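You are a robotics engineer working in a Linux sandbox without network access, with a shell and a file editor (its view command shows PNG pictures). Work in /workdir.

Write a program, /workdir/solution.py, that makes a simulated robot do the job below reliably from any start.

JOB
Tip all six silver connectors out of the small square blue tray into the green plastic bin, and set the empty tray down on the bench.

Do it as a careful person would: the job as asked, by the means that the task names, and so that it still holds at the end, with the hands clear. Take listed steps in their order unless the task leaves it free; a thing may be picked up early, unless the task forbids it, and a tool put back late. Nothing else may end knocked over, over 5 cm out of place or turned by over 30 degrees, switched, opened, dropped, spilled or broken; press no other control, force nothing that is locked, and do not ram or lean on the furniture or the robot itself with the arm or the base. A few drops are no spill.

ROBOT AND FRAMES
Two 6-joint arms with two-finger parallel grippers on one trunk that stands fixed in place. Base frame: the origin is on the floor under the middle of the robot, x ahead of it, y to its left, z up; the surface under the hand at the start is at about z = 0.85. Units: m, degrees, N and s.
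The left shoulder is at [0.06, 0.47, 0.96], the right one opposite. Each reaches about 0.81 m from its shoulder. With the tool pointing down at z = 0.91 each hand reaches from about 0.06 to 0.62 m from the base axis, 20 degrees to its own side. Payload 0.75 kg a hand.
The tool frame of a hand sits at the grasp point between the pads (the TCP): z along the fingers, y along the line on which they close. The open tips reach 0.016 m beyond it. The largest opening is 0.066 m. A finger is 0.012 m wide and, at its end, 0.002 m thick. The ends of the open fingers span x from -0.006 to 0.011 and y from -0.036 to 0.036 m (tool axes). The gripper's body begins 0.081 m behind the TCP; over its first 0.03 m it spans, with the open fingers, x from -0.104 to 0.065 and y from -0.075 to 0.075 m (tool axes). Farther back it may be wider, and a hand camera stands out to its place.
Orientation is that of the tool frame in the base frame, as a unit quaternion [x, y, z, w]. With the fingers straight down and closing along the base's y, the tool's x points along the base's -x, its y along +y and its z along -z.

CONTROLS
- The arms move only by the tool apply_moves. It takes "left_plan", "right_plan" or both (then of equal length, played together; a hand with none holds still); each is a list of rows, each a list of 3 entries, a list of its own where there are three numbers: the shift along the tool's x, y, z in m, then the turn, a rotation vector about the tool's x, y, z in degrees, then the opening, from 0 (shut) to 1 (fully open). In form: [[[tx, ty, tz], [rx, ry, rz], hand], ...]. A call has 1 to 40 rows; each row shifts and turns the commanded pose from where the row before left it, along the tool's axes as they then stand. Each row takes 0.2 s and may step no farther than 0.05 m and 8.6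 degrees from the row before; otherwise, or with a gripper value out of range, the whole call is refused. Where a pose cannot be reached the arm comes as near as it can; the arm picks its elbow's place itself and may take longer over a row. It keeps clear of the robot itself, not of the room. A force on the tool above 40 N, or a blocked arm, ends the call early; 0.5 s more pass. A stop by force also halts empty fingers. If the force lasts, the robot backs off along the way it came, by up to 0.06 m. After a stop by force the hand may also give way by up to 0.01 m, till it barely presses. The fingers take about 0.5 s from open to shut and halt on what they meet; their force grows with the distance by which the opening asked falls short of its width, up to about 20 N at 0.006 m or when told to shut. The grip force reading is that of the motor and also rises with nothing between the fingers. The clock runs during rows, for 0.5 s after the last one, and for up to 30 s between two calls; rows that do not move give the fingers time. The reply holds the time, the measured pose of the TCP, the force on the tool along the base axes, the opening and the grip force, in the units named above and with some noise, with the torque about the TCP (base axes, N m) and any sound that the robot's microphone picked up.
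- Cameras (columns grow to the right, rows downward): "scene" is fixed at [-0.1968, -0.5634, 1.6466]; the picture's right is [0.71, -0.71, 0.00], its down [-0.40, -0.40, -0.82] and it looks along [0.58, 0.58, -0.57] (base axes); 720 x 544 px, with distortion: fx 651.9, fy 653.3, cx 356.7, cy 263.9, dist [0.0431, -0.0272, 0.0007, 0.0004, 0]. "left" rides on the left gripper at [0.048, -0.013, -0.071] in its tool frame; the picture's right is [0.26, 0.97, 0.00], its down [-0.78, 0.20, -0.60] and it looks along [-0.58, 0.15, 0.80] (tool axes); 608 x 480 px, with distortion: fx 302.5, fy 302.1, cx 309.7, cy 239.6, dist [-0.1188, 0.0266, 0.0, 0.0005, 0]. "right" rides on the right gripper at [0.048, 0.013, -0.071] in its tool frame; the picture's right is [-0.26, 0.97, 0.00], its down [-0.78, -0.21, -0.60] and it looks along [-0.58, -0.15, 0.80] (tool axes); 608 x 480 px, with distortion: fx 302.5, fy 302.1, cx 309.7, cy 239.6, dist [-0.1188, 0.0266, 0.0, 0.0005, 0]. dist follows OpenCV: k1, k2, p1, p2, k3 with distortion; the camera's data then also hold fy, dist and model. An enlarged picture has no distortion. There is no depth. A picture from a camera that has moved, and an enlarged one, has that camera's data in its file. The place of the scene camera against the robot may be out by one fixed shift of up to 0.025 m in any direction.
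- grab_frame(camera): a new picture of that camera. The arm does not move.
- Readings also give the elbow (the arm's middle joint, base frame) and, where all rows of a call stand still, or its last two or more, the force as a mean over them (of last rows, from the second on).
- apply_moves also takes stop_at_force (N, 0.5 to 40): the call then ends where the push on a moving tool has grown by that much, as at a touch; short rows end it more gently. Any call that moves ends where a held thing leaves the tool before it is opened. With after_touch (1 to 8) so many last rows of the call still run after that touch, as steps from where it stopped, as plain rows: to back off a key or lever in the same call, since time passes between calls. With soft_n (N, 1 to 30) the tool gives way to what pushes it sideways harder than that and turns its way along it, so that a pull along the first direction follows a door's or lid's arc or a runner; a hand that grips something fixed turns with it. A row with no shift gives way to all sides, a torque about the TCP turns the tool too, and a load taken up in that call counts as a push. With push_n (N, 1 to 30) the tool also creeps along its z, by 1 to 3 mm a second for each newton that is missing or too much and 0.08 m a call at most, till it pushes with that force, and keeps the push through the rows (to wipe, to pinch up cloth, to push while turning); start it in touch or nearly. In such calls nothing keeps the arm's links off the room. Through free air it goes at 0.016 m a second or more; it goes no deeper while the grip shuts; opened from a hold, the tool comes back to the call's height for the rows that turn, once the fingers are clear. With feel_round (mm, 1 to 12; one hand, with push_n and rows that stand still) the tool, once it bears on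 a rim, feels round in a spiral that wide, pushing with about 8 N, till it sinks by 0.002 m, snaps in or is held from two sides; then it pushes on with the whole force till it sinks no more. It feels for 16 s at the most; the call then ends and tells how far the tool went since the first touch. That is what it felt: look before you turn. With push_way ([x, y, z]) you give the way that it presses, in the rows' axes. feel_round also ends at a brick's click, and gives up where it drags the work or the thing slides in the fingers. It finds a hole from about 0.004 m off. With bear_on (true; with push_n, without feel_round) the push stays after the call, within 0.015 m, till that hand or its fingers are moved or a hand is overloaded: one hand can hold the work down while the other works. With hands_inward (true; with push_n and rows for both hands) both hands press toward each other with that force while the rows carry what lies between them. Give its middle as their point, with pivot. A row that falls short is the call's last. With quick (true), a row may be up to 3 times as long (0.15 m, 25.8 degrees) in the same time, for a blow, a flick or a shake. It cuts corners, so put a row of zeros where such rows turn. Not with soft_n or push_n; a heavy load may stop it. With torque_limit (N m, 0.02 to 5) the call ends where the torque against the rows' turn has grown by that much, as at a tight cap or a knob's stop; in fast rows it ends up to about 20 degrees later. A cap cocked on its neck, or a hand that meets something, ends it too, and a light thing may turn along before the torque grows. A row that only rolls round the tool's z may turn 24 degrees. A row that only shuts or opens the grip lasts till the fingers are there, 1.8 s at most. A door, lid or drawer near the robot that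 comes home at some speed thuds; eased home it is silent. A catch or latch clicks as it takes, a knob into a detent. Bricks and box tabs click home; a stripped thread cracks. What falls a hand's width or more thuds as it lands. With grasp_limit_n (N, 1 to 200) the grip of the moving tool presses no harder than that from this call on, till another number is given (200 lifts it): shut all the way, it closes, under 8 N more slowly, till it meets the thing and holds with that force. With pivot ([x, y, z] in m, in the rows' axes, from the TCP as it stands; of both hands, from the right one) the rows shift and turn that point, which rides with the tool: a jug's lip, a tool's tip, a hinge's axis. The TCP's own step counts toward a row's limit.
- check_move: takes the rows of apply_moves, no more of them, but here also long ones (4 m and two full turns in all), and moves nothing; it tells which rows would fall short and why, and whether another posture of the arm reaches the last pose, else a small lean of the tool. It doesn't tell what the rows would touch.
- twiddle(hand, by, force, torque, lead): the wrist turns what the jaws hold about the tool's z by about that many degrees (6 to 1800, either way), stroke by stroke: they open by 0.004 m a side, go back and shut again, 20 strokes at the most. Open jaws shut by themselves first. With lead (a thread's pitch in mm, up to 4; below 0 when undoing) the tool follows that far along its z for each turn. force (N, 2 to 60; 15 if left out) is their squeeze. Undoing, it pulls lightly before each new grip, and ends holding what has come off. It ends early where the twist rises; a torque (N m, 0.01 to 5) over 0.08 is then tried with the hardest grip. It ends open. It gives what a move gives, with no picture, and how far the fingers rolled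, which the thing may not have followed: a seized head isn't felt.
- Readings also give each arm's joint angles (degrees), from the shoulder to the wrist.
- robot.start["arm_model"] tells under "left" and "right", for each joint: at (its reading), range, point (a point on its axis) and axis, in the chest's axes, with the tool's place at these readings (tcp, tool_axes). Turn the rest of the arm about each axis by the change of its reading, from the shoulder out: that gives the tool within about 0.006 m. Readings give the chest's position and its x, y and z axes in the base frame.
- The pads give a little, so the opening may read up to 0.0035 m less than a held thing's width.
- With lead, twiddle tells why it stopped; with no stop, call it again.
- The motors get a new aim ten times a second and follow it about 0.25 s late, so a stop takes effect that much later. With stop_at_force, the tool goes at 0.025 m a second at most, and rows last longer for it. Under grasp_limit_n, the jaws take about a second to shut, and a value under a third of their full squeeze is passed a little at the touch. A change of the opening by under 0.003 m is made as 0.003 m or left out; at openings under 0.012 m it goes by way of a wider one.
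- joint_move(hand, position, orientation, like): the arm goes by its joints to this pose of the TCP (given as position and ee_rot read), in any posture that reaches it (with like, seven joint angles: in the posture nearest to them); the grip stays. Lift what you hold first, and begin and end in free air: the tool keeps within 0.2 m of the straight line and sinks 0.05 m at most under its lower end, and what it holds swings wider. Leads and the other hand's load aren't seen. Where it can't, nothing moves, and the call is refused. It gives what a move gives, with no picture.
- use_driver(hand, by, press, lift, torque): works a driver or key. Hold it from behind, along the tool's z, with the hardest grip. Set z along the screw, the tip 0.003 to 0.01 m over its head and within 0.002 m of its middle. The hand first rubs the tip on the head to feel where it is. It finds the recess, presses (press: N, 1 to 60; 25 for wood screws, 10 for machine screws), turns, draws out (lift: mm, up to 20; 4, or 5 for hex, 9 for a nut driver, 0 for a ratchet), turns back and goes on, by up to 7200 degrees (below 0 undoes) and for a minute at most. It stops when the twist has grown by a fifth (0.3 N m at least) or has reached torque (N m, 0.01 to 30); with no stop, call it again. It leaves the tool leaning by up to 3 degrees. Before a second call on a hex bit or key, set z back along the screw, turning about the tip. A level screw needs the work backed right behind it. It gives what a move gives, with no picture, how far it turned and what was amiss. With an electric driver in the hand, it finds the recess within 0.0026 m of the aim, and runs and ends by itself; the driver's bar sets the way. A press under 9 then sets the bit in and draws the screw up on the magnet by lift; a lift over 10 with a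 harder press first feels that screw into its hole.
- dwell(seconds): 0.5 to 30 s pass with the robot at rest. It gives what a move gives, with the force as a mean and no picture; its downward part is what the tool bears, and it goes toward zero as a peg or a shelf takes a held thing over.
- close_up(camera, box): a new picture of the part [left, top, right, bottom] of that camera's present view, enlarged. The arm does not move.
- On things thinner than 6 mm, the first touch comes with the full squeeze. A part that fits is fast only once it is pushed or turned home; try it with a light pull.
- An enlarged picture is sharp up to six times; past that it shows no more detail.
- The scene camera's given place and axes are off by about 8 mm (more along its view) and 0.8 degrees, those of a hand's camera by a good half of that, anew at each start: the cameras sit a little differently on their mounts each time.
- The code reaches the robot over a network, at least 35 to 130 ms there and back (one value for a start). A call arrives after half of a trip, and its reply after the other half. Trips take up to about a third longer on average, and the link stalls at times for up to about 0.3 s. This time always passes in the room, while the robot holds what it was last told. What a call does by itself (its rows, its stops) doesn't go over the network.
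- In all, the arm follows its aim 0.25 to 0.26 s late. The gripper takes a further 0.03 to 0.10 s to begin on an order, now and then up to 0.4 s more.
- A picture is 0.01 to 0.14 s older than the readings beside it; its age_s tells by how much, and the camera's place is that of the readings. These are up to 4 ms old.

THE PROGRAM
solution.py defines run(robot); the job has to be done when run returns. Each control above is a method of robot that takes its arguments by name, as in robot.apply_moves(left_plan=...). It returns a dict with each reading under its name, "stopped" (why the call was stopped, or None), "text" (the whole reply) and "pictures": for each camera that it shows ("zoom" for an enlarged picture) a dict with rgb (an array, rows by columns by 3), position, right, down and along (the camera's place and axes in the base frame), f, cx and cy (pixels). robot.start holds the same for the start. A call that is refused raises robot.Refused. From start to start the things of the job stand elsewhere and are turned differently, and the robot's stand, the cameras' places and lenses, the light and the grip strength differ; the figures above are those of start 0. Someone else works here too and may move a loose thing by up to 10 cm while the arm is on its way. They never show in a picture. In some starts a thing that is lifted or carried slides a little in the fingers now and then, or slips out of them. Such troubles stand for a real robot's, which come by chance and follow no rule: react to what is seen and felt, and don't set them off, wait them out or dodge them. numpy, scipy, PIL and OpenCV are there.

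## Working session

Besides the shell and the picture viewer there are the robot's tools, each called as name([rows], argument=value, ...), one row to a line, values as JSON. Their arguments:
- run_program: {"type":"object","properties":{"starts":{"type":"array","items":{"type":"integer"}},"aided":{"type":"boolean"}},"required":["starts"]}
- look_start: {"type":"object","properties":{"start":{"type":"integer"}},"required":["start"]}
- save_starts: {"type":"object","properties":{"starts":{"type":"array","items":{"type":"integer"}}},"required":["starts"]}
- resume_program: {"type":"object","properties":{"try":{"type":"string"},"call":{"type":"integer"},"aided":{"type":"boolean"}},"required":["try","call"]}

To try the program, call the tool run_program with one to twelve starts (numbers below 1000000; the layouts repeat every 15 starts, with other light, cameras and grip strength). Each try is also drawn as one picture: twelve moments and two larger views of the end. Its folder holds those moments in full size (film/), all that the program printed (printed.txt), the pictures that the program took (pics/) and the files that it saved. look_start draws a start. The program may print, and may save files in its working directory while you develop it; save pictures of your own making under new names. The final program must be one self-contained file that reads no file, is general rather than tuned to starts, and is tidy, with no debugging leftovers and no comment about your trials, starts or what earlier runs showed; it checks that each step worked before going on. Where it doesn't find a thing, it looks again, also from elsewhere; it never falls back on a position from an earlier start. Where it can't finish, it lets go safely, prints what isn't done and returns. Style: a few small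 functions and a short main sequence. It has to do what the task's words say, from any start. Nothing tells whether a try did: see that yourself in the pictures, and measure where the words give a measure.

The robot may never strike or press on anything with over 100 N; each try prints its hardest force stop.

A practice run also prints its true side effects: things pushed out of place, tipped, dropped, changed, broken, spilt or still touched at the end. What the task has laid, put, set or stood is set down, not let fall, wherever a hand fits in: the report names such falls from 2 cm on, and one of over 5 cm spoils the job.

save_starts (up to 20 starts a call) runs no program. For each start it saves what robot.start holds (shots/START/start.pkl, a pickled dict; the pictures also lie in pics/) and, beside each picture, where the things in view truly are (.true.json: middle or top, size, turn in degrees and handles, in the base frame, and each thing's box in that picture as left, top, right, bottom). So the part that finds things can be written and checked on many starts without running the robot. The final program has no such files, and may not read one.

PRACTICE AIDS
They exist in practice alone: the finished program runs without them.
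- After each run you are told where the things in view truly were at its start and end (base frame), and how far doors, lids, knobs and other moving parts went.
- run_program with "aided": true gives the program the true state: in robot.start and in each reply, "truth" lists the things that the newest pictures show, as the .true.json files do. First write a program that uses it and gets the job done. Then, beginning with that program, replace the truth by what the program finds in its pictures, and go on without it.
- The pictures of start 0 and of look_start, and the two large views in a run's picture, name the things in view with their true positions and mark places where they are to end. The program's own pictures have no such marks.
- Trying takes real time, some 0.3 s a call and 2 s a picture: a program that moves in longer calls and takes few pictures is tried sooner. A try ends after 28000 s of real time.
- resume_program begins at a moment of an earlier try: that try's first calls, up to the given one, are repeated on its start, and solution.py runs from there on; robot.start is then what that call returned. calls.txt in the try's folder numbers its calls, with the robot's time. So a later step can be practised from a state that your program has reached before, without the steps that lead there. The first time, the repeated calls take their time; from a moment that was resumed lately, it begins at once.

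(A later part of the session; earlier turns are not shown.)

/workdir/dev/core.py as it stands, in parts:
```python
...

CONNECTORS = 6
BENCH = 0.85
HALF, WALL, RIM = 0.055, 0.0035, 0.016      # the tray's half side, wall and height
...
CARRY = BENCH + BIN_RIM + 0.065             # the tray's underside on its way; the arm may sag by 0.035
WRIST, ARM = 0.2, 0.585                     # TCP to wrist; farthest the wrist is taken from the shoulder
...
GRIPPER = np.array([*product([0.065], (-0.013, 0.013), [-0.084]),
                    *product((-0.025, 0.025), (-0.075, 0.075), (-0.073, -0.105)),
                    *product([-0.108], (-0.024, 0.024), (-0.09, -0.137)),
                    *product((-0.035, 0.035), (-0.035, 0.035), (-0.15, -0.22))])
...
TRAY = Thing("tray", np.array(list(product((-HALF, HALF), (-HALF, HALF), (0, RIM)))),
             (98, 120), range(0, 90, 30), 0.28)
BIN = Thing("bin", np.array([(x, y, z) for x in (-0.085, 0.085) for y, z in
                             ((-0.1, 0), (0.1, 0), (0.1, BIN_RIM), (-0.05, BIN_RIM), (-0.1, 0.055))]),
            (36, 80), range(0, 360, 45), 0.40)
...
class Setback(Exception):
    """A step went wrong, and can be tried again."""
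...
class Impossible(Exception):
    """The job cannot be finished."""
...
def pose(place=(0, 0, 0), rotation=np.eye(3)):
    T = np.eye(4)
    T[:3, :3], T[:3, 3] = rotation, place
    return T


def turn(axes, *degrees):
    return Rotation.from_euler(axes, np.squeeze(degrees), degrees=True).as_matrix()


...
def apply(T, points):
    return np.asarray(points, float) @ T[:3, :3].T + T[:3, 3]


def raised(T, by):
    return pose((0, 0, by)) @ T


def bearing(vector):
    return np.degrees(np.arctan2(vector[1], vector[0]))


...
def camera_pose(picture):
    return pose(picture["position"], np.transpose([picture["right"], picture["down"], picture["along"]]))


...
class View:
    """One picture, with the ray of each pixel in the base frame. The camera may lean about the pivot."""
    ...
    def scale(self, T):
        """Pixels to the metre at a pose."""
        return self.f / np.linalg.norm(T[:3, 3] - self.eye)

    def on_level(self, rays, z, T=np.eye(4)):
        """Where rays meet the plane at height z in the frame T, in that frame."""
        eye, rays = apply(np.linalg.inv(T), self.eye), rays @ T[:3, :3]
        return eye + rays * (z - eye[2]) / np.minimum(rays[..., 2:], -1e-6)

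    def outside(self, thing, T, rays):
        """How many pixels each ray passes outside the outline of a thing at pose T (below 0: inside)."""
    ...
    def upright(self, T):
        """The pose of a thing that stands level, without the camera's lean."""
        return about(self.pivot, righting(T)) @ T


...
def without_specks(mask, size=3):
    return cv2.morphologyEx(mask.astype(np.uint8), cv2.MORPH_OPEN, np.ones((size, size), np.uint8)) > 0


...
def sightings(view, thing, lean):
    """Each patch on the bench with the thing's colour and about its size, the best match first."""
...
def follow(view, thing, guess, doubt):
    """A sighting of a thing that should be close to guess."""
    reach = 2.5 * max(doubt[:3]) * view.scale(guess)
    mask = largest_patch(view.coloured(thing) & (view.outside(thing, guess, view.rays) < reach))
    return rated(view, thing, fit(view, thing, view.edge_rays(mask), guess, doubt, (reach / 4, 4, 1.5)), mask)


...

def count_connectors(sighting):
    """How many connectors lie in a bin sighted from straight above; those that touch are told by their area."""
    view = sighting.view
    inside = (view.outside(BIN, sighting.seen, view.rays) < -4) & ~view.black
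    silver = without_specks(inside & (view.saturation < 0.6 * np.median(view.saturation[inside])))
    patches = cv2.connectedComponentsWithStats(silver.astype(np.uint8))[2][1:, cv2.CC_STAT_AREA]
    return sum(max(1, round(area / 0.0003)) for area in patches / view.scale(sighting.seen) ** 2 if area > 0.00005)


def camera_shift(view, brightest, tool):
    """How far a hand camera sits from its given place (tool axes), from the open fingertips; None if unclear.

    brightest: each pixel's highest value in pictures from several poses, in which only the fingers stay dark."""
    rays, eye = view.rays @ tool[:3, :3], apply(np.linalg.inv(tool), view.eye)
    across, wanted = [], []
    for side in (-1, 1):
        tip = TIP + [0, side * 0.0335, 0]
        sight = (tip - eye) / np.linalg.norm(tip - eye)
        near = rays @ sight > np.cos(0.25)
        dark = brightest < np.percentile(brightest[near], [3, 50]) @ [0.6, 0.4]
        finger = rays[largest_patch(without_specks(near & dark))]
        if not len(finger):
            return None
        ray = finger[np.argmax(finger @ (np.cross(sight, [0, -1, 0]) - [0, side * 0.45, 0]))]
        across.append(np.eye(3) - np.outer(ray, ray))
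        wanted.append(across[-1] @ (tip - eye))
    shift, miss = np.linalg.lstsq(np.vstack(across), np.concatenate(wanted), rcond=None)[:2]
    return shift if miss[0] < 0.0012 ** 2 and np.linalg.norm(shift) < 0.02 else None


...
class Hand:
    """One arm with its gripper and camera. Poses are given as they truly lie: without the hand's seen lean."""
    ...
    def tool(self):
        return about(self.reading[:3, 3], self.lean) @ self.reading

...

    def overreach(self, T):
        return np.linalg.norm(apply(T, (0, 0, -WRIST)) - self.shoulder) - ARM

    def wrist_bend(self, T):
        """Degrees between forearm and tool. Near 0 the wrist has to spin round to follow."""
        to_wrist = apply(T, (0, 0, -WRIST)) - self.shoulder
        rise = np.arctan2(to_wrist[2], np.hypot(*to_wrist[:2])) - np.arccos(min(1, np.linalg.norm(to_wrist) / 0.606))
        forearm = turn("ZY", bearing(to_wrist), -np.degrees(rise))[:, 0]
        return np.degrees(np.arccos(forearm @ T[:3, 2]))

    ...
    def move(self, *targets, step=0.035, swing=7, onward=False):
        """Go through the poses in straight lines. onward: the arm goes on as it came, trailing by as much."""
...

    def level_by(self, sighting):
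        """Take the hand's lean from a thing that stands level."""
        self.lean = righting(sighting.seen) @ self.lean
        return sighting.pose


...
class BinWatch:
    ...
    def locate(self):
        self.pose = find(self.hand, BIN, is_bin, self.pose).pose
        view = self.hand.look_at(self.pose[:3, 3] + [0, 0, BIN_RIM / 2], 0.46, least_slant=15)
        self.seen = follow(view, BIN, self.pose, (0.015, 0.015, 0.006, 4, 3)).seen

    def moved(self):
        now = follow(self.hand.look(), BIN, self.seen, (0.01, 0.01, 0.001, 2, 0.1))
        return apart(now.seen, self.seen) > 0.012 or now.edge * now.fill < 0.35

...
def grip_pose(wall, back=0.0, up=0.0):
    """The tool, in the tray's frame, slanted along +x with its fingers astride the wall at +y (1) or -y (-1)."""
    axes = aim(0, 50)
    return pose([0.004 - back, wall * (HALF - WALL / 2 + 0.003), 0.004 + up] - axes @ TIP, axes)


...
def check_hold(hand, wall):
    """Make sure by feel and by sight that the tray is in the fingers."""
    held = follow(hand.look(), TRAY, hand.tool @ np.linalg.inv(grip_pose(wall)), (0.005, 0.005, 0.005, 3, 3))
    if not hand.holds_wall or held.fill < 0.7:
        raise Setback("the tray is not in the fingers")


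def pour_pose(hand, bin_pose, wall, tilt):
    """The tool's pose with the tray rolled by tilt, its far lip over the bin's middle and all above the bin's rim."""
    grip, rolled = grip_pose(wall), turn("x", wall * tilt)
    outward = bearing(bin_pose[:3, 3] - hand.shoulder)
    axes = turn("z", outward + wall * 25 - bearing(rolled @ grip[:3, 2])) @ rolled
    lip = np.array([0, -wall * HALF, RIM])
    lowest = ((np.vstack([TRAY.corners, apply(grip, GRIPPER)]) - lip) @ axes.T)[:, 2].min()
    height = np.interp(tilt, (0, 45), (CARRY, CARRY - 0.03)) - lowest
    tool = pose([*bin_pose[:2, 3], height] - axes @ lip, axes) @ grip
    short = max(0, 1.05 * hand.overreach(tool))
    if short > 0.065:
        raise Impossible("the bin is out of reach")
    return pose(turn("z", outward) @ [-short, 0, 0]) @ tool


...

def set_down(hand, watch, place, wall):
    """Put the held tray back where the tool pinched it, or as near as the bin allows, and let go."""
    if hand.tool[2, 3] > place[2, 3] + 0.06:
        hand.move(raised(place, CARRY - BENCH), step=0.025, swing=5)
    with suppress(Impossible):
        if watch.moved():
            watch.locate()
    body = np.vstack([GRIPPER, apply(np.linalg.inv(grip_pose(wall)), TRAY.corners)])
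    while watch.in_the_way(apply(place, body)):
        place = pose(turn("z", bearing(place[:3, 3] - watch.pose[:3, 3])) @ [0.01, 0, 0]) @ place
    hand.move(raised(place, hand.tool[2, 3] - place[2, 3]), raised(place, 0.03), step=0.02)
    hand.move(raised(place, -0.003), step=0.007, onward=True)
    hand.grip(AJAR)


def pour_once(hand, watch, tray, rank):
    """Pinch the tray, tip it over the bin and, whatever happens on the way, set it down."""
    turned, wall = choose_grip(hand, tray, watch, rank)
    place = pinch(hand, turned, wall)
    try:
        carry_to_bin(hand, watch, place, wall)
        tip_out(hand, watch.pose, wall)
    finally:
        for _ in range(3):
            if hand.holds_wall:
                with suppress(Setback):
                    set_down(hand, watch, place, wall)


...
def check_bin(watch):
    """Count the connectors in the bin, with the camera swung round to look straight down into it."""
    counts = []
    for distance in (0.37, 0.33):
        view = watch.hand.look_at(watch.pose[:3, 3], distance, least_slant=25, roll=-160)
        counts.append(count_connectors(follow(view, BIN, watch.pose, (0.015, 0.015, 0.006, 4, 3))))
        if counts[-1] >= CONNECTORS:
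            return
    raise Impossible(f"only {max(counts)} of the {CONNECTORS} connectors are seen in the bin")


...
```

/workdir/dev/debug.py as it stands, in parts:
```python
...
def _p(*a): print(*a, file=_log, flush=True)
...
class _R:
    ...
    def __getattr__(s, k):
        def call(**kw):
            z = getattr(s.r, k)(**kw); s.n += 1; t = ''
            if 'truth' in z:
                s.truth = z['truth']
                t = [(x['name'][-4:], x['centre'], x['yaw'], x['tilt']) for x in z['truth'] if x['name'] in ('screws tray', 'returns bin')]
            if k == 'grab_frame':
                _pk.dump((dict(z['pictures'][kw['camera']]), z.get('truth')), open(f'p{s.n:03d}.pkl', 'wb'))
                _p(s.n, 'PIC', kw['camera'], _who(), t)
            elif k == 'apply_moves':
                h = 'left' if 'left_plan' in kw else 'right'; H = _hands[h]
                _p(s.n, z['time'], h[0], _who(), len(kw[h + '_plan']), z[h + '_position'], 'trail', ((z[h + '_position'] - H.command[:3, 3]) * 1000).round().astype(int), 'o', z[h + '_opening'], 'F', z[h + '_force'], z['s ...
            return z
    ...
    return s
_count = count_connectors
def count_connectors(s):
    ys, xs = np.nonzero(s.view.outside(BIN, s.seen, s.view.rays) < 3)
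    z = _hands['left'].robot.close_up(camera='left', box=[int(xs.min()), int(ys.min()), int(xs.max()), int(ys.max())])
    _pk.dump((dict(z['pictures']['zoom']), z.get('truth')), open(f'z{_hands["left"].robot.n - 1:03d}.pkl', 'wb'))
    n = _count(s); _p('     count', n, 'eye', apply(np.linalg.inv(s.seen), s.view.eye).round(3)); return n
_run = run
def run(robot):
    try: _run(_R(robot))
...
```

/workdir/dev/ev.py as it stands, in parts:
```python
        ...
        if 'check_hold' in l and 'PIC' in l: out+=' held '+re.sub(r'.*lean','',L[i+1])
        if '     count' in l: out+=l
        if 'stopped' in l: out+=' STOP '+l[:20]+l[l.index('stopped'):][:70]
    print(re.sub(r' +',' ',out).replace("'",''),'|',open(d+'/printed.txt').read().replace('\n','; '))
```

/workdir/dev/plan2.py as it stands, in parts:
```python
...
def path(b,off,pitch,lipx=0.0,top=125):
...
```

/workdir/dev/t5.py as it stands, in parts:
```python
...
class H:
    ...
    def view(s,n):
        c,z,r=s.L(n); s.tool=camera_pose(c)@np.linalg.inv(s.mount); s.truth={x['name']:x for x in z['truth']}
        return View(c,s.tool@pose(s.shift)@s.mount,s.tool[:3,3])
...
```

```bash
cd /workdir; cat runs/016_start32/trace.txt; echo; cat runs/016_start43/trace.txt; cat runs/016_start43/printed.txt
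```

```text
20.6 carry_to_bin o 0.002 g 32.7 F 12 elb 123.2 d 0.339 rel [-17   8   9] tilt 2 
21.8 carry_to_bin o 0.002 g 32.4 F 11 elb 119.5 d 0.355 rel [-15   8  11] tilt 2 
23.0 carry_to_bin o 0.002 g 32.7 F 12 elb 113.3 d 0.381 rel [-13   7  12] tilt 3 
23.8 carry_to_bin o 0.002 g 33.2 F 11 elb 111.2 d 0.390 rel [-13   7  12] tilt 3 
25.6 carry_to_bin o 0.002 g 32.5 F 15 elb 101.2 d 0.429 rel [-13   8  13] tilt 3 
26.9 carry_to_bin o 0.002 g 33.5 F 17 elb 89.0 d 0.472 rel [-12   8  13] tilt 3 
28.1 carry_to_bin o 0.002 g 33.4 F 21 elb 72.3 d 0.522 rel [-9  8 13] tilt 3 
29.1 carry_to_bin o 0.002 g 32.6 F 27 elb 56.7 d 0.558 rel [-7  8 12] tilt 3 
30.6 tip_out o 0.002 g 33.1 F 31 elb 50.0 d 0.571 rel [-7  7 13] tilt 10 
31.9 tip_out o 0.002 g 33.1 F 33 elb 43.3 d 0.582 rel [-6  6 15] tilt 18 
33.1 tip_out o 0.002 g 32.7 F 24 elb 39.7 d 0.587 rel [-5  4 15] tilt 25 
34.3 tip_out o 0.002 g 32.5 F 32 elb 39.5 d 0.587 rel [-4  3 17] tilt 33 
35.5 tip_out o 0.002 g 33.5 F 13 elb 39.5 d 0.587 rel [-3  1 18] tilt 43 
36.7 tip_out o 0.002 g 32.6 F 24 elb 40.1 d 0.586 rel [-2  0 19] tilt 53 
37.9 tip_out o 0.002 g 33.2 F 27 elb 45.5 d 0.579 rel [-1 -2 22] tilt 62 
39.1 tip_out o 0.002 g 32.5 F 32 elb 52.0 d 0.568 rel [ 0 -2 23] tilt 72 
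40.3 tip_out o 0.002 g 32.8 F 28 elb 58.2 d 0.555 rel [ 0 -4 25] tilt 82 
41.5 tip_out o 0.002 g 32.8 F 28 elb 62.7 d 0.545 rel [ 0 -6 24] tilt 91 
42.7 tip_out o 0.002 g 33.1 F 16 elb 65.4 d 0.539 rel [ 1 -7 25] tilt 102 
44.1 tip_out o 0.002 g 32.7 F 4 elb 66.7 d 0.536 rel [  0 -10  24] tilt 112 
45.3 tip_out o 0.002 g 32.8 F 22 elb 65.4 d 0.539 rel [  0 -13  24] tilt 121 
46.7 grip o 0.002 g 32.9 F 21 elb 65.2 d 0.539 rel [ -1 -13  24] tilt 121 
48.0 tip_out o 0.002 g 32.8 F 9 elb 65.0 d 0.540 rel [  0 -10  24] tilt 107 
49.2 tip_out o 0.002 g 32.8 F 9 elb 61.2 d 0.549 rel [ 0 -6 25] tilt 92 
50.4 tip_out o 0.002 g 33.1 F 11 elb 52.4 d 0.567 rel [ 0 -4 24] tilt 78 
51.6 tip_out o 0.002 g 33.3 F 30 elb 42.2 d 0.584 rel [-2 -2 21] tilt 63 
53.0 tip_out o 0.002 g 32.9 F 19 elb 33.7 d 0.594 rel [-2  0 19] tilt 48 
54.3 tip_out o 0.002 g 33.1 F 5 elb 32.8 d 0.595 rel [-3  3 17] tilt 33 
55.6 tip_out o 0.002 g 33.0 F 37 elb 35.9 d 0.592 rel [-5  5 15] tilt 19 
56.8 tip_out o 0.002 g 32.7 F 33 elb 51.1 d 0.569 rel [-8  8 12] tilt 4 
58.1 set_down o 0.002 g 33.0 F 24 elb 73.1 d 0.519 rel [-9  8 12] tilt 3 
59.3 set_down o 0.002 g 33.3 F 19 elb 87.9 d 0.475 rel [-11   8  12] tilt 3 
60.5 set_down o 0.002 g 32.8 F 17 elb 100.3 d 0.432 rel [-13   7  13] tilt 3 
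61.8 set_down o 0.002 g 33.0 F 16 elb 110.3 d 0.393 rel [-13   7  12] tilt 2 
63.3 set_down o 0.002 g 33.1 F 7 elb 116.1 d 0.369 rel [-14   8  11] tilt 2 
64.5 set_down o 0.002 g 32.9 F 6 elb 121.3 d 0.347 rel [-16   9  10] tilt 2 
65.5 set_down o 0.002 g 33.0 F 7 elb 123.5 d 0.337 rel [-17   9   5] tilt 4 
66.8 set_down o 0.002 g 32.4 F 6 elb 124.5 d 0.333 rel [-17   9   5] tilt 4 
68.0 set_down o 0.002 g 33.2 F 13 elb 124.8 d 0.331 rel [-19   9   5] tilt 0 

20.9 carry_to_bin o 0.002 g 32.9 F 10 elb 114.4 d 0.376 rel [-2 -4 10] tilt 3 
22.1 carry_to_bin o 0.002 g 33.5 F 11 elb 110.5 d 0.392 rel [-2 -4  9] tilt 3 
23.3 carry_to_bin o 0.002 g 32.8 F 12 elb 105.0 d 0.414 rel [-2 -4  9] tilt 3 
24.1 carry_to_bin o 0.002 g 33.5 F 11 elb 102.7 d 0.423 rel [-2 -4  9] tilt 3 
25.9 carry_to_bin o 0.002 g 33.0 F 18 elb 93.8 d 0.455 rel [-2 -5  9] tilt 2 
27.1 carry_to_bin o 0.002 g 33.4 F 21 elb 80.1 d 0.499 rel [-3 -4  5] tilt 3 
28.3 carry_to_bin o 0.002 g 33.1 F 27 elb 61.9 d 0.547 rel [-3 -5  5] tilt 3 
29.3 carry_to_bin o 0.002 g 33.0 F 34 elb 44.7 d 0.580 rel [-3 -4  4] tilt 2 
30.8 tip_out o 0.002 g 33.0 F 37 elb 40.6 d 0.586 rel [-4 -4  4] tilt 9 
32.0 tip_out o 0.002 g 33.1 F 32 elb 39.5 d 0.587 rel [-4 -5  3] tilt 16 
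33.6 tip_out o 0.002 g 33.1 F 1 elb 39.0 d 0.588 rel [-4 -4  3] tilt 23 
34.9 tip_out o 0.002 g 32.7 F 22 elb 38.3 d 0.589 rel [-5 -4  3] tilt 31 
36.0 tip_out o 0.002 g 33.6 F 10 elb 38.3 d 0.589 rel [-5 -4  3] tilt 41 
37.3 tip_out o 0.002 g 33.5 F 12 elb 38.8 d 0.588 rel [-5 -4  3] tilt 50 
38.5 tip_out o 0.002 g 32.7 F 25 elb 39.5 d 0.587 rel [-5 -4  2] tilt 60 
39.7 tip_out o 0.002 g 33.7 F 3 elb 40.0 d 0.586 rel [-5 -4  3] tilt 70 
41.0 tip_out o 0.002 g 33.2 F 19 elb 46.3 d 0.577 rel [-5 -4  3] tilt 80 
42.2 tip_out o 0.002 g 32.6 F 21 elb 51.4 d 0.569 rel [-5 -5  2] tilt 89 
43.4 tip_out o 0.002 g 32.9 F 21 elb 55.9 d 0.560 rel [-4 -4  3] tilt 99 
44.8 tip_out o 0.002 g 33.5 F 9 elb 56.3 d 0.560 rel [-4 -4  3] tilt 109 
46.0 tip_out o 0.002 g 33.1 F 29 elb 54.9 d 0.562 rel [-5 -4  2] tilt 119 
47.4 grip o 0.002 g 32.8 F 27 elb 54.8 d 0.562 rel [-5 -4  2] tilt 119 
48.7 tip_out o 0.002 g 32.5 F 10 elb 54.4 d 0.563 rel [-4 -4  3] tilt 104 
49.9 tip_out o 0.002 g 32.6 F 11 elb 50.0 d 0.571 rel [-5 -4  3] tilt 89 
51.3 tip_out o 0.002 g 32.4 F 25 elb 39.5 d 0.587 rel [-5 -4  4] tilt 74 
52.5 tip_out o 0.002 g 33.8 F 27 elb 34.4 d 0.594 rel [-5 -3  4] tilt 59 
53.8 tip_out o 0.0019 g 33.0 F 22 elb 32.4 d 0.595 rel [-4 -4 -1] tilt 45 
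55.0 tip_out o 0.0019 g 32.7 F 11 elb 32.5 d 0.595 rel [-3 -5 -5] tilt 32 
56.4 tip_out o 0.0019 g 33.0 F 4 elb 31.4 d 0.596 rel [-3 -4 -5] tilt 18 
57.9 tip_out o 0.0019 g 32.7 F 31 elb 35.8 d 0.592 rel [-2 -5 -5] tilt 8 he force on the tool passed 
59.1 set_down o 0.0019 g 33.2 F 27 elb 64.1 d 0.543 rel [-2 -5 -4] tilt 8 
60.3 set_down o 0.0019 g 32.8 F 22 elb 81.9 d 0.494 rel [-1 -5 -4] tilt 8 
61.6 set_down o 0.0019 g 33.0 F 19 elb 95.1 d 0.451 rel [-1 -5 -3] tilt 9 
62.6 set_down o 0.0019 g 33.2 F 18 elb 102.1 d 0.425 rel [-1 -4 -3] tilt 9 
64.2 set_down o 0.0019 g 32.8 F 7 elb 107.5 d 0.404 rel [-1 -4 -4] tilt 10 
65.5 set_down o 0.0019 g 33.0 F 6 elb 112.6 d 0.384 rel [ 0 -4 -4] tilt 10 
66.5 set_down o 0.0019 g 33.1 F 6 elb 114.5 d 0.376 rel [-1 -4 -4] tilt 10 
67.8 set_down o 0.0019 g 33.1 F 6 elb 115.2 d 0.373 rel [ 0 -4 -3] tilt 10 
69.0 set_down o 0.0019 g 33.0 F 11 elb 115.4 d 0.372 rel [-1 -3 -1] tilt 0 
69.8 set_down o 0.0019 g 33.0 F 16 elb 115.6 d 0.371 rel [-1 -3 -1] tilt 0 
Looking again: stopped in row 3 (right hand): the force on the tool passed its limit at 40 N (the readings are from after the stop); the commanded pose is now the measured one
Done
```

```bash
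cd /workdir; cat > dev/reach2.py <<'E'
import sys; sys.path.insert(0,'/workdir/dev')
from core import *
np.set_printoptions(precision=3, suppress=True, linewidth=200)
class H:
    shoulder=np.array([0.06,-0.47,0.96])
    overreach=Hand.overreach; wrist_bend=Hand.wrist_bend
h=H()
def pp(D,wall,tilt,off,pitch):
    grip, rolled = grip_pose(wall), turn("y",-pitch)@turn("x", wall * tilt)
    outward=50
    b=h.shoulder+turn('z',outward)@[D,0,0]
    axes = turn("z", outward + wall * off - bearing(rolled @ grip[:3, 2])) @ rolled
    lip = np.array([0, -wall * HALF, RIM])
    lowest = ((np.vstack([TRAY.corners, apply(grip, GRIPPER)]) - lip) @ axes.T)[:, 2].min()
    height = np.interp(tilt, (0, 45), (CARRY, CARRY - 0.03)) - lowest
    T=pose([*b[:2], height] - axes @ lip, axes) @ grip
    return h.overreach(T)+ARM, h.wrist_bend(T), bearing(axes[:,0])-outward
for pitch in (0,10):
  print('pitch',pitch)
  for tilt in range(0,121,15):
    print(tilt, ' | '.join('%3d: %.3f %2.0f %3.0f'%(off,*pp(0.73,-1,tilt,off,pitch)) for off in (-35,-25,-10,0,10,25,35)))
E
python dev/reach2.py
```

```text
pitch 0
0 -35: 0.723 74  35 | -25: 0.692 69  25 | -10: 0.648 63  10 |   0: 0.623 61   0 |  10: 0.603 55 -10 |  25: 0.584 50 -25 |  35: 0.580 55 -35
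15 -35: 0.734 73  47 | -25: 0.706 68  37 | -10: 0.667 62  22 |   0: 0.644 60  12 |  10: 0.626 60   2 |  25: 0.608 64 -13 |  35: 0.603 64 -23
30 -35: 0.725 69  58 | -25: 0.700 64  48 | -10: 0.666 57  33 |   0: 0.647 55  23 |  10: 0.632 55  13 |  25: 0.618 60  -2 |  35: 0.616 65 -12
45 -35: 0.701 64  66 | -25: 0.677 58  56 | -10: 0.647 50  41 |   0: 0.631 48  31 |  10: 0.620 48  21 |  25: 0.614 54   6 |  35: 0.617 60  -4
60 -35: 0.668 59  71 | -25: 0.645 51  61 | -10: 0.618 42  46 |   0: 0.606 39  36 |  10: 0.600 32  26 |  25: 0.603 43  11 |  35: 0.612 55   1
75 -35: 0.630 53  74 | -25: 0.607 43  64 | -10: 0.583 19  49 |   0: 0.575 10  39 |  10: 0.575 15  29 |  25: 0.587 34  14 |  35: 0.603 48   4
90 -35: 0.591 47  75 | -25: 0.569 34  65 | -10: 0.548 17  50 |   0: 0.545 10  40 |  10: 0.549 17  30 |  25: 0.571 35  15 |  35: 0.594 47   5
105 -35: 0.556 51  74 | -25: 0.536 41  64 | -10: 0.520 31  49 |   0: 0.521 28  39 |  10: 0.532 31  29 |  25: 0.563 42  14 |  35: 0.592 51   4
120 -35: 0.532 58  71 | -25: 0.514 51  61 | -10: 0.506 43  46 |   0: 0.513 42  36 |  10: 0.529 43  26 |  25: 0.568 49  11 |  35: 0.602 53   1
pitch 10
0 -35: 0.705 68  35 | -25: 0.670 61  25 | -10: 0.624 53  10 |   0: 0.597 41   0 |  10: 0.577 32 -10 |  25: 0.559 35 -25 |  35: 0.557 44 -35
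15 -35: 0.712 67  46 | -25: 0.680 60  36 | -10: 0.637 52  21 |   0: 0.613 50  11 |  10: 0.593 37   1 |  25: 0.577 38 -14 |  35: 0.574 46 -24
30 -35: 0.704 64  56 | -25: 0.675 57  46 | -10: 0.635 49  31 |   0: 0.614 45  21 |  10: 0.597 36  11 |  25: 0.584 38  -4 |  35: 0.585 47 -14
45 -35: 0.683 60  64 | -25: 0.655 52  54 | -10: 0.619 42  39 |   0: 0.600 31  29 |  10: 0.588 25  19 |  25: 0.581 33   4 |  35: 0.586 45  -6
60 -35: 0.655 55  69 | -25: 0.628 46  59 | -10: 0.594 26  44 |   0: 0.579 13  34 |  10: 0.571 13  24 |  25: 0.573 30   9 |  35: 0.583 43  -1
75 -35: 0.621 51  73 | -25: 0.594 37  63 | -10: 0.564 17  48 |   0: 0.553  6  38 |  10: 0.550 12  28 |  25: 0.560 31  13 |  35: 0.577 44   3
90 -35: 0.587 49  75 | -25: 0.561 39  65 | -10: 0.534 27  50 |   0: 0.527 23  40 |  10: 0.530 26  30 |  25: 0.549 39  15 |  35: 0.572 49   5
105 -35: 0.556 57  76 | -25: 0.532 50  66 | -10: 0.511 42  51 |   0: 0.509 40  41 |  10: 0.517 42  31 |  25: 0.546 49  16 |  35: 0.574 56   6
120 -35: 0.537 64  74 | -25: 0.517 58  64 | -10: 0.504 52  49 |   0: 0.507 51  39 |  10: 0.521 51  29 |  25: 0.557 56  14 |  35: 0.590 59   4
```

```bash
cd /workdir; cat > dev/zm.py <<'E'
import sys,glob,pickle,cv2,numpy as np
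ims=[]
for d in sorted(glob.glob(f'/workdir/runs/{sys.argv[1]}_*'),key=lambda x:int(x.split('start')[1])):
    z=sorted(glob.glob(d+'/z*.pkl'))
    if not z: continue
    c,t=pickle.load(open(z[0],'rb')); im=c['rgb']; print(d,im.shape)
    ims.append(cv2.resize(im,(400,400),interpolation=cv2.INTER_AREA))
while len(ims)%4: ims.append(np.zeros_like(ims[0]))
cv2.imwrite('/workdir/dev/zm.png',np.vstack([np.hstack(ims[i:i+4]) for i in range(0,len(ims),4)])[...,::-1])
E
python dev/zm.py 015
```

```text
/workdir/runs/015_start40 (480, 608, 3)
/workdir/runs/015_start41 (480, 608, 3)
/workdir/runs/015_start42 (480, 608, 3)
/workdir/runs/015_start43 (480, 608, 3)
/workdir/runs/015_start44 (480, 608, 3)
/workdir/runs/015_start45 (480, 608, 3)
/workdir/runs/015_start46 (480, 608, 3)
/workdir/runs/015_start47 (480, 608, 3)
/workdir/runs/015_start48 (480, 608, 3)
/workdir/runs/015_start49 (480, 608, 3)
/workdir/runs/015_start50 (480, 608, 3)
/workdir/runs/015_start51 (480, 608, 3)
```

View /workdir/dev/zm.png

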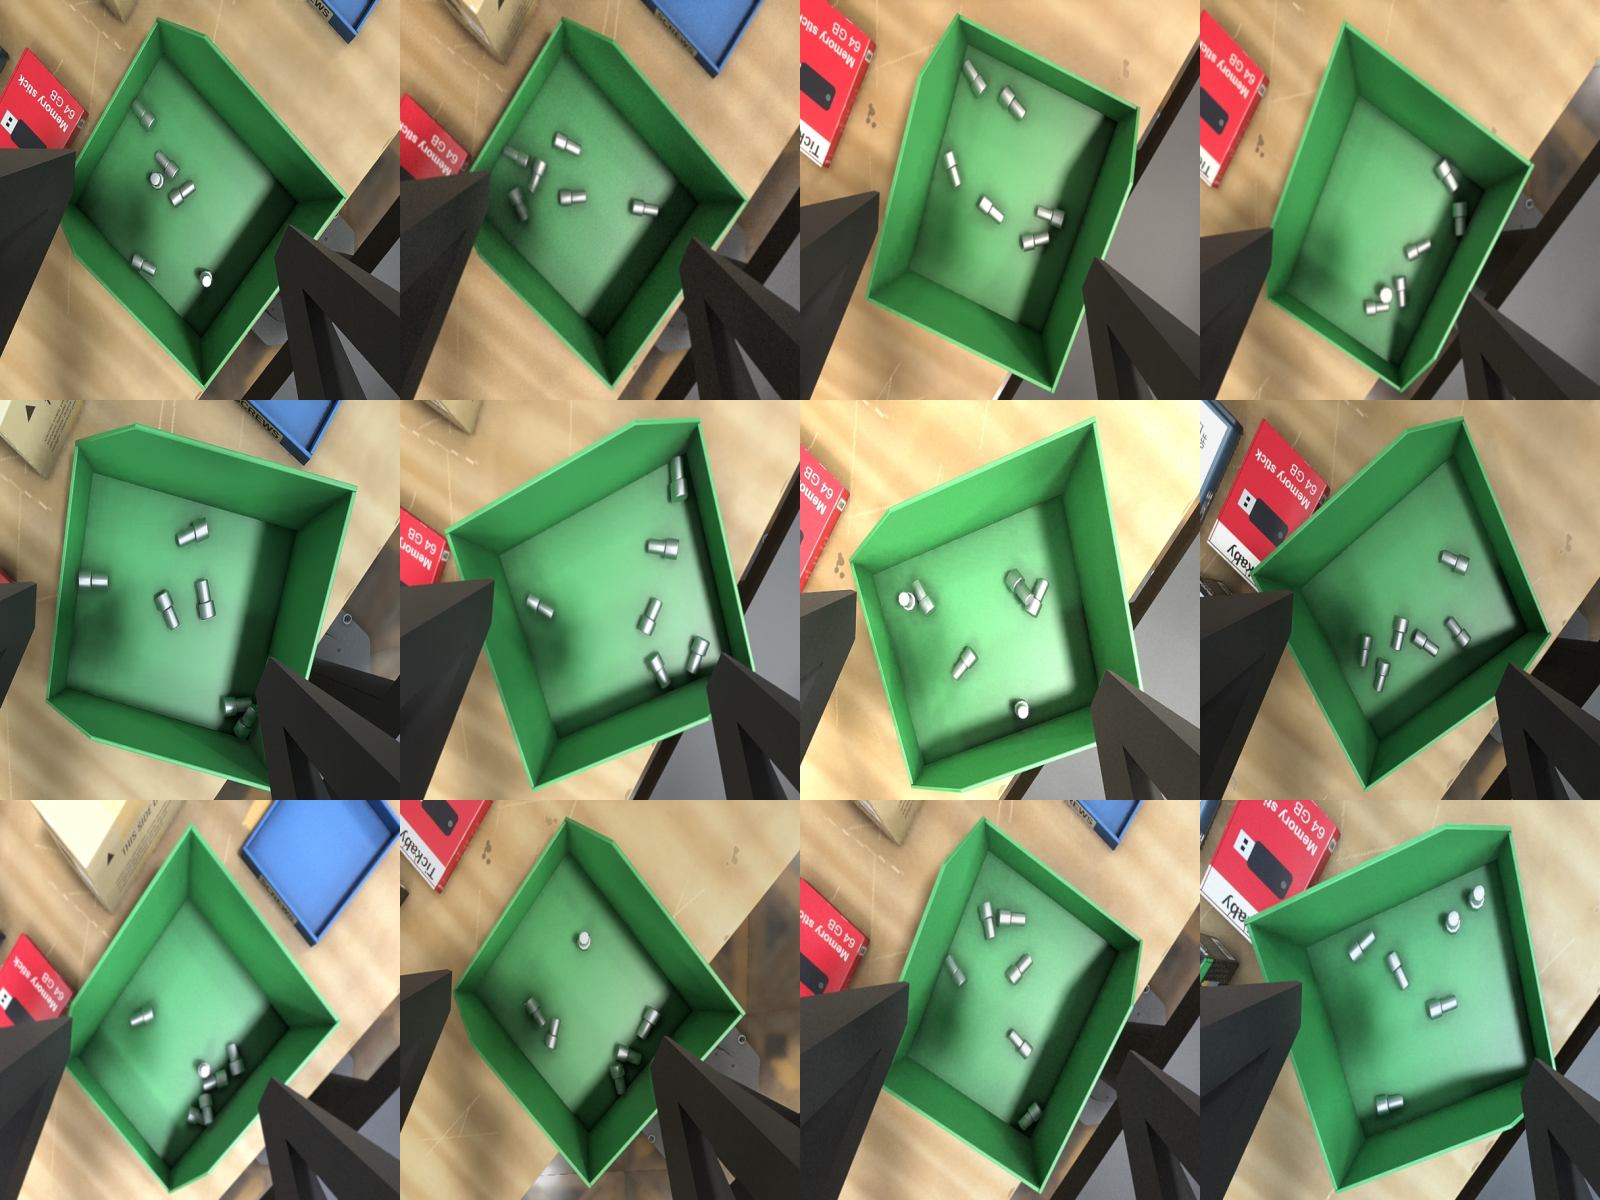

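```bash
cd /workdir; cat > dev/cnt.py <<'E'
import sys,glob,pickle,cv2,numpy as np,os
sys.path.insert(0,'/workdir/dev')
from core import *
def load(pats):
    out=[]
    for pat in pats:
      for d in sorted(glob.glob(f'/workdir/runs/{pat}'),key=lambda x:int(x.split('start')[1])):
        for z in sorted(glob.glob(d+'/z*.pkl')):
            n=int(os.path.basename(z)[1:4])
            p,t=pickle.load(open(f'{d}/p{n:03d}.pkl','rb')); c,_=pickle.load(open(z,'rb'))
            b=[x for x in t if x['name']=='returns bin'][0]
            v=View(p)
            ss=sightings(v,BIN,3); s=ss[0]
            out.append((d.split('/')[-1],p,c,s.seen,t))
    return out
if __name__=='__main__':
    D=load(['015_*']); pickle.dump(D,open('/workdir/dev/cnt.pkl','wb'))
    ims=[]
    for name,p,c,T,t in D:
        v=View(c); sc=v.scale(T)
        k=int(0.022*sc)|1
        sat=v.saturation.astype(np.uint8)
        closed=cv2.morphologyEx(sat,cv2.MORPH_CLOSE,cv2.getStructuringElement(cv2.MORPH_ELLIPSE,(k,k)))
        r=1-sat/np.maximum(closed,1)
        pts=v.on_level(v.rays,0.01,T); inside=(abs(pts[...,:2])<[0.085,0.1]).all(-1)
        im=np.dstack([np.clip(r*400,0,255)]*3).astype(np.uint8); im[~inside]//=3
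        ims.append(cv2.resize(im,(400,400),interpolation=cv2.INTER_AREA)); print(name,sc,k)
    cv2.imwrite('/workdir/dev/zm.png',np.vstack([np.hstack(ims[i:i+4]) for i in range(0,len(ims),4)]))
E
python dev/cnt.py
```

```text
015_start40 1301.129259981309 29
015_start41 1327.603880972626 29
015_start42 1373.3930416739465 31
015_start43 1236.8181977975944 27
015_start44 1490.0730438758583 33
015_start45 1443.5880887831368 31
015_start46 1449.7253168474601 31
015_start47 1322.8009808737268 29
015_start48 1228.5938581522971 27
015_start49 1271.943339588405 27
015_start50 1313.377929624328 29
015_start51 1443.647323428618 31
```

View /workdir/dev/zm.png

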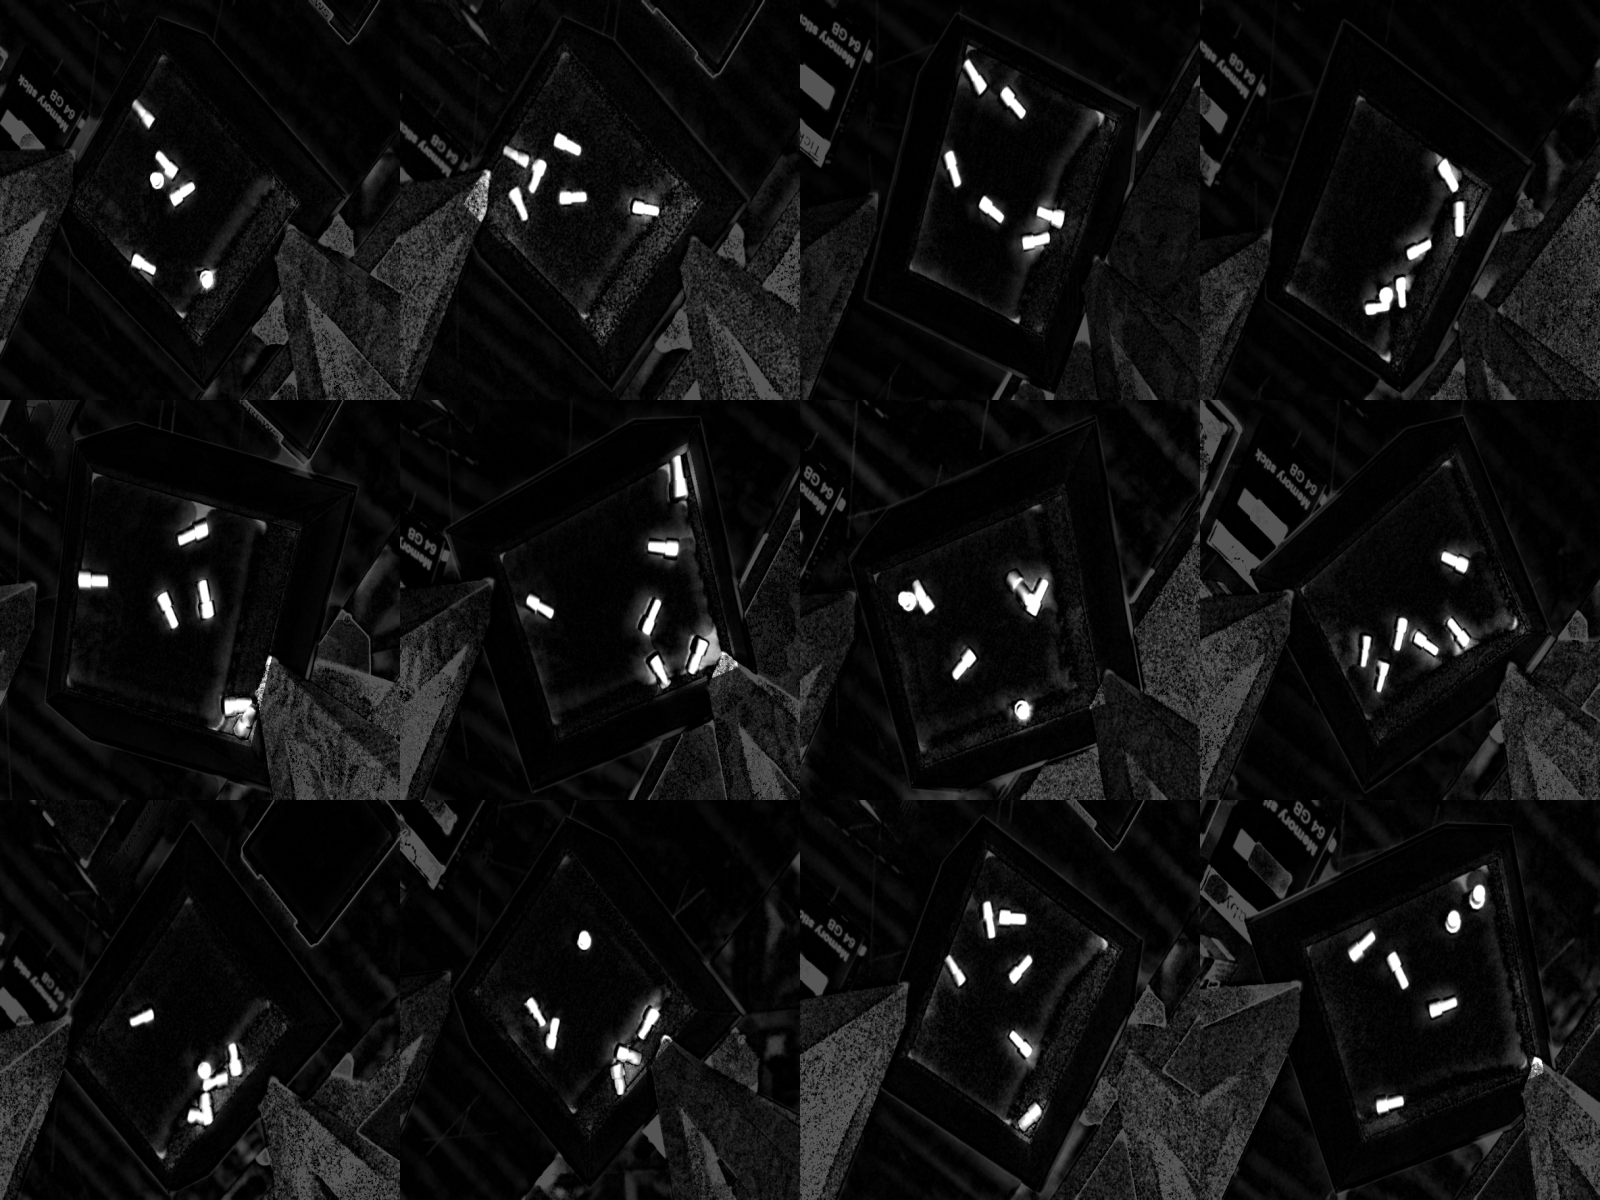

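```bash
cd /workdir; cat > dev/cnt2.py <<'E'
import sys,pickle,cv2,numpy as np
sys.path.insert(0,'/workdir/dev')
from core import *
D=pickle.load(open('/workdir/dev/cnt.pkl','rb'))
for which in (1,2):
 for th in (0.45,0.55):
  print('plain' if which==1 else 'zoom',th)
  for d in D:
    T=d[3]; v=View(d[which]); sc=v.scale(T@pose((0,0,0.01)))
    k=int(0.022*sc)|1
    sat=v.saturation.astype(np.uint8)
    around=cv2.morphologyEx(sat,cv2.MORPH_CLOSE,cv2.getStructuringElement(cv2.MORPH_ELLIPSE,(k,k)))
    pts=v.on_level(v.rays,0.01,T); inside=(abs(pts[...,:2])<[0.087,0.102]).all(-1)
    m=without_specks(inside&(sat<(1-th)*around)&(around>65),3 if which==1 else 4)
    a=cv2.connectedComponentsWithStats(m.astype(np.uint8),connectivity=4)[2][1:,4]/sc**2*1e6
    print('  ',d[0],np.sort(a).round().astype(int),a.sum().round())
E
python dev/cnt2.py
```

```text
plain 0.45
   015_start40 [146 166 173 238 240 249] 1212.0
   015_start41 [ 14 156 259 267 288 308] 1292.0
   015_start42 [235 249 261 261 265 272] 1543.0
   015_start43 [ 37 166 265 303 355] 1125.0
   015_start44 [ 16 207 222 225 229 251] 1150.0
   015_start45 [ 24  47  63 217 219 230 291] 1091.0
   015_start46 [ 63 155 228 316 451] 1212.0
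   015_start47 [165 176 203 224 233 246] 1248.0
   015_start48 [255 280 395 413] 1343.0
   015_start49 [ 51 100 150 158 190 197 231] 1078.0
   015_start50 [150 227 233 241 264 284] 1399.0
   015_start51 [ 31 172 183 197 218 239 251] 1292.0
plain 0.55
   015_start40 [107 121 128 207 214 218] 996.0
   015_start41 [122 214 235 250 273] 1094.0
   015_start42 [203 218 220 227 234 235] 1336.0
   015_start43 [ 23 140 228 236 315] 942.0
   015_start44 [ 12  71  74 192 196 198 213] 956.0
   015_start45 [ 24  40  56 189 192 200 254] 955.0
   015_start46 [ 39 138 205 271 412] 1065.0
   015_start47 [136 139 178 196 208 224] 1081.0
   015_start48 [ 62 218 226 267 313] 1087.0
   015_start49 [ 24  63 104 127 153 165 207] 843.0
   015_start50 [ 25  32 194 201 218 230 249] 1149.0
   015_start51 [ 25 139 157 167 186 197 208] 1079.0
zoom 0.45
   015_start40 [156 164 164 228 255 262] 1228.0
   015_start41 [ 15 184 248 251 258 276 294] 1527.0
   015_start42 [242 243 248 250 271 273] 1526.0
   015_start43 [258 260 295 344 427] 1585.0
   015_start44 [ 20 237 240 252 253 366] 1368.0
   015_start45 [ 13  28 130 181 203 210 225 262 268] 1521.0
   015_start46 [ 67 159 227 343 446] 1242.0
   015_start47 [163 175 224 228 241 277] 1309.0
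   015_start48 [213 290 442 453] 1399.0
   015_start49 [191 208 216 219 239 264] 1336.0
   015_start50 [184 233 234 242 247 291] 1430.0
   015_start51 [ 22 172 177 211 215 237 249] 1283.0
zoom 0.55
   015_start40 [106 139 140 207 223 235] 1050.0
   015_start41 [117 215 226 242 243 274] 1316.0
   015_start42 [207 213 224 230 246 247] 1367.0
   015_start43 [228 236 246 315 399] 1423.0
   015_start44 [ 13  46 209 213 223 224 231] 1159.0
   015_start45 [  9 157 179 192 197 228 231] 1193.0
   015_start46 [ 33 132 185 197 207 305] 1059.0
   015_start47 [142 151 202 204 210 249] 1158.0
   015_start48 [172 186 208 252 371] 1189.0
   015_start49 [ 70  77 171 177 177 216 231] 1120.0
   015_start50 [138 173 214 218 219 273] 1235.0
   015_start51 [ 17  21  22 126 127 185 188 204 217] 1106.0
```

```bash
cd /workdir; cp dev/core.py dev/core_015.py; python - <<'E'
s=open('dev/core.py').read()
def rep(a,b):
    global s
    assert s.count(a)==1,(s.count(a),a)
    s=s.replace(a,b)
i=s.index('def count_connectors'); j=s.index('def camera_shift')
s=s[:i]+'''def count_connectors(view, bin_pose):
    """How many spots on the bin's floor are much greyer than the green round them; those that touch go by area."""
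    scale, saturation = view.scale(raised(bin_pose, 0.01)), view.saturation.astype(np.uint8)
    disc = cv2.getStructuringElement(cv2.MORPH_ELLIPSE, (int(0.022 * scale) | 1,) * 2)
    around = cv2.morphologyEx(saturation, cv2.MORPH_CLOSE, disc)
    floor = (abs(view.on_level(view.rays, 0.01, bin_pose)) < BIN.corners.max(axis=0) + 0.002).all(axis=-1)
    silver = without_specks(floor & (saturation < 0.55 * around) & (around > 65), 4)
    areas = cv2.connectedComponentsWithStats(silver.astype(np.uint8), connectivity=4)[2][1:, cv2.CC_STAT_AREA]
    return sum(round(area / scale ** 2 / CONNECTOR_AREA) for area in areas)


'''+s[j:]
rep('CONNECTORS = 6\n','CONNECTORS, CONNECTOR_AREA = 6, 0.000215     # their number, and how much of one shines from above\n')
rep('''    def overreach(self, T):
        return np.linalg.norm(apply(T, (0, 0, -WRIST)) - self.shoulder) - ARM
''','''    def to_wrist(self, T):
        return T[:3, 3] - WRIST * self.lean.T @ T[:3, 2] - self.shoulder

    def overreach(self, T):
        return np.linalg.norm(self.to_wrist(T)) - ARM
''')
rep("to_wrist = apply(T, (0, 0, -WRIST)) - self.shoulder","to_wrist = self.to_wrist(T)")
rep('''    def level_by(self''','''    def look_closely(self, thing, sighting):
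        """An enlarged view of a thing that look_at has just sighted."""
        y, x = np.nonzero(sighting.view.outside(thing, sighting.seen, sighting.view.rays) < 3)
        box = np.array([x.min(), y.min(), x.max(), y.max()]).tolist()
        picture = self.robot.close_up(camera=self.name, box=box)["pictures"]["zoom"]
        return View(picture, pose(sighting.view.eye, camera_pose(picture)[:3, :3]))

    def level_by(self''')
i=s.index('def pour_pose'); j=s.index('def set_down')
s=s[:i]+'''def pour_pose(bin_pose, wall, outward, tilt, nose):
    """The tool's pose with the tray rolled by tilt and its front raised by nose (degrees).

    The far lip is over the bin's middle, tray and gripper are above the bin's rim, and the wrist is not straight."""
    grip, tipped = grip_pose(wall), turn("xy", wall * tilt, -nose)
    axes = turn("z", outward + wall * 25 - bearing(tipped @ grip[:3, 2])) @ tipped
    lip = np.array([0, -wall * HALF, RIM])
    lowest = ((np.vstack([TRAY.corners, apply(grip, GRIPPER)]) - lip) @ axes.T)[:, 2].min()
    height = np.interp(tilt, (0, 45), (CARRY, CARRY - 0.03)) - lowest
    return pose([*bin_pose[:2, 3], height] - axes @ lip, axes) @ grip


def pour_path(hand, bin_pose, wall):
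    """The poses from level to past upright. For a far bin the tray's front rises, and then the hand holds back."""
    outward = bearing(bin_pose[:3, 3] - hand.shoulder)
    for nose in (0, 4, 8, 12):
        path = [pour_pose(bin_pose, wall, outward, tilt, nose * min(1, tilt / 20)) for tilt in range(0, 121, 10)]
        excess = [max(0, hand.overreach(T) + 0.015) for T in path]
        if not any(excess):
            break
    if max(excess) > 0.06:
        raise Impossible("the bin is out of reach")
    return [pose(turn("z", outward) @ [-back, 0, 0]) @ T for T, back in zip(path, excess)]


def carry_to_bin(hand, watch, place, wall):
    for _ in range(3):
        hand.move(raised(place, CARRY - BENCH), step=0.02, swing=5)
        check_hold(hand, wall)
        if watch.moved():
            watch.locate()
        hand.move(pour_path(hand, watch.pose, wall)[0], step=0.025, swing=5)
        if not watch.moved():
            return
    raise Setback("the bin does not stay where it is")


def tip_out(hand, path):
    """Roll the tray over and, from however far it got, back to level while it is still above the bin."""
    try:
        hand.move(*path[1:], step=0.02, swing=4)
        hand.grip(0)
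    finally:
        reached = np.argmax([np.trace(T[:3, :3].T @ hand.tool[:3, :3]) for T in path])
        hand.move(*(raised(T, 0.02) for T in path[reached::-1]))


'''+s[j:]
rep('''        tip_out(hand, watch.pose, wall)
    finally:
        for _ in range(3):
            if hand.holds_wall:
                with suppress(Setback):
                    set_down(hand, watch, place, wall)
''','''        tip_out(hand, pour_path(hand, watch.pose, wall))
    finally:
        for _ in range(3):
            try:
                if hand.holds_wall:
                    set_down(hand, watch, place, wall)
            except Setback as setback:
                print("While setting the tray down:", setback)
''')
rep('''        counts.append(count_connectors(follow(view, BIN, watch.pose, (0.015, 0.015, 0.006, 4, 3))))
''','''        sighting = follow(view, BIN, watch.pose, (0.015, 0.015, 0.006, 4, 3))
        counts.append(count_connectors(watch.hand.look_closely(BIN, sighting), sighting.seen))
''')
rep("for distance in (0.37, 0.33):","for distance in (0.39, 0.34):")
open('dev/core.py','w').write(s)

d=open('dev/debug.py').read()
i=d.index('_count = count_connectors'); j=d.index('_run = run')
d=d[:i]+'''_count = count_connectors
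def count_connectors(view, T):
    n = _count(view, T); _p('     count', n); return n
_pp = pour_path
def pour_path(hand, b, wall):
    p = _pp(hand, b, wall); g = np.linalg.inv(grip_pose(wall))
    _p('     path D %.3f nose %.0f back' % (np.linalg.norm((b[:3, 3] - hand.shoulder)[:2]), np.degrees(np.arcsin((p[5] @ g)[2, 0]))), [int(1000 * np.linalg.norm((apply(T @ g, (0, -wall * HALF, RIM)) - b[:3, 3])[:2])) for T in p]); return p
'''+d[j:]
d=d.replace("            elif k == 'apply_moves':","            elif k == 'close_up':\n                _pk.dump((dict(z['pictures']['zoom']), z.get('truth')), open(f'z{s.n - 1:03d}.pkl', 'wb'))\n            elif k == 'apply_moves':")
open('dev/debug.py','w').write(d)
e=open('dev/ev.py').read()
e=e.replace("        if '     count' in l: out+=l\n","        if '     count' in l: out+=l\n        if '     path' in l and 'PIC' in L[i-2] and 'tip_out' in L[i+1]: out+=l[9:l.index('[')]+str(max(eval(l[l.index('['):])))\n")
open('dev/ev.py','w').write(e)
E
python - <<'E'
import sys,pickle; sys.path.insert(0,'/workdir/dev')
from core import *
for d in pickle.load(open('/workdir/dev/cnt.pkl','rb')): print(d[0],count_connectors(View(d[2]),d[3]),end='; ')
E
cat dev/core.py dev/debug.py > solution.py
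```

```text
015_start40 6; 015_start41 6; 015_start42 6; 015_start43 7; 015_start44 6; 015_start45 7; 015_start46 6; 015_start47 6; 015_start48 6; 015_start49 6; 015_start50 6; 015_start51 6; 
```

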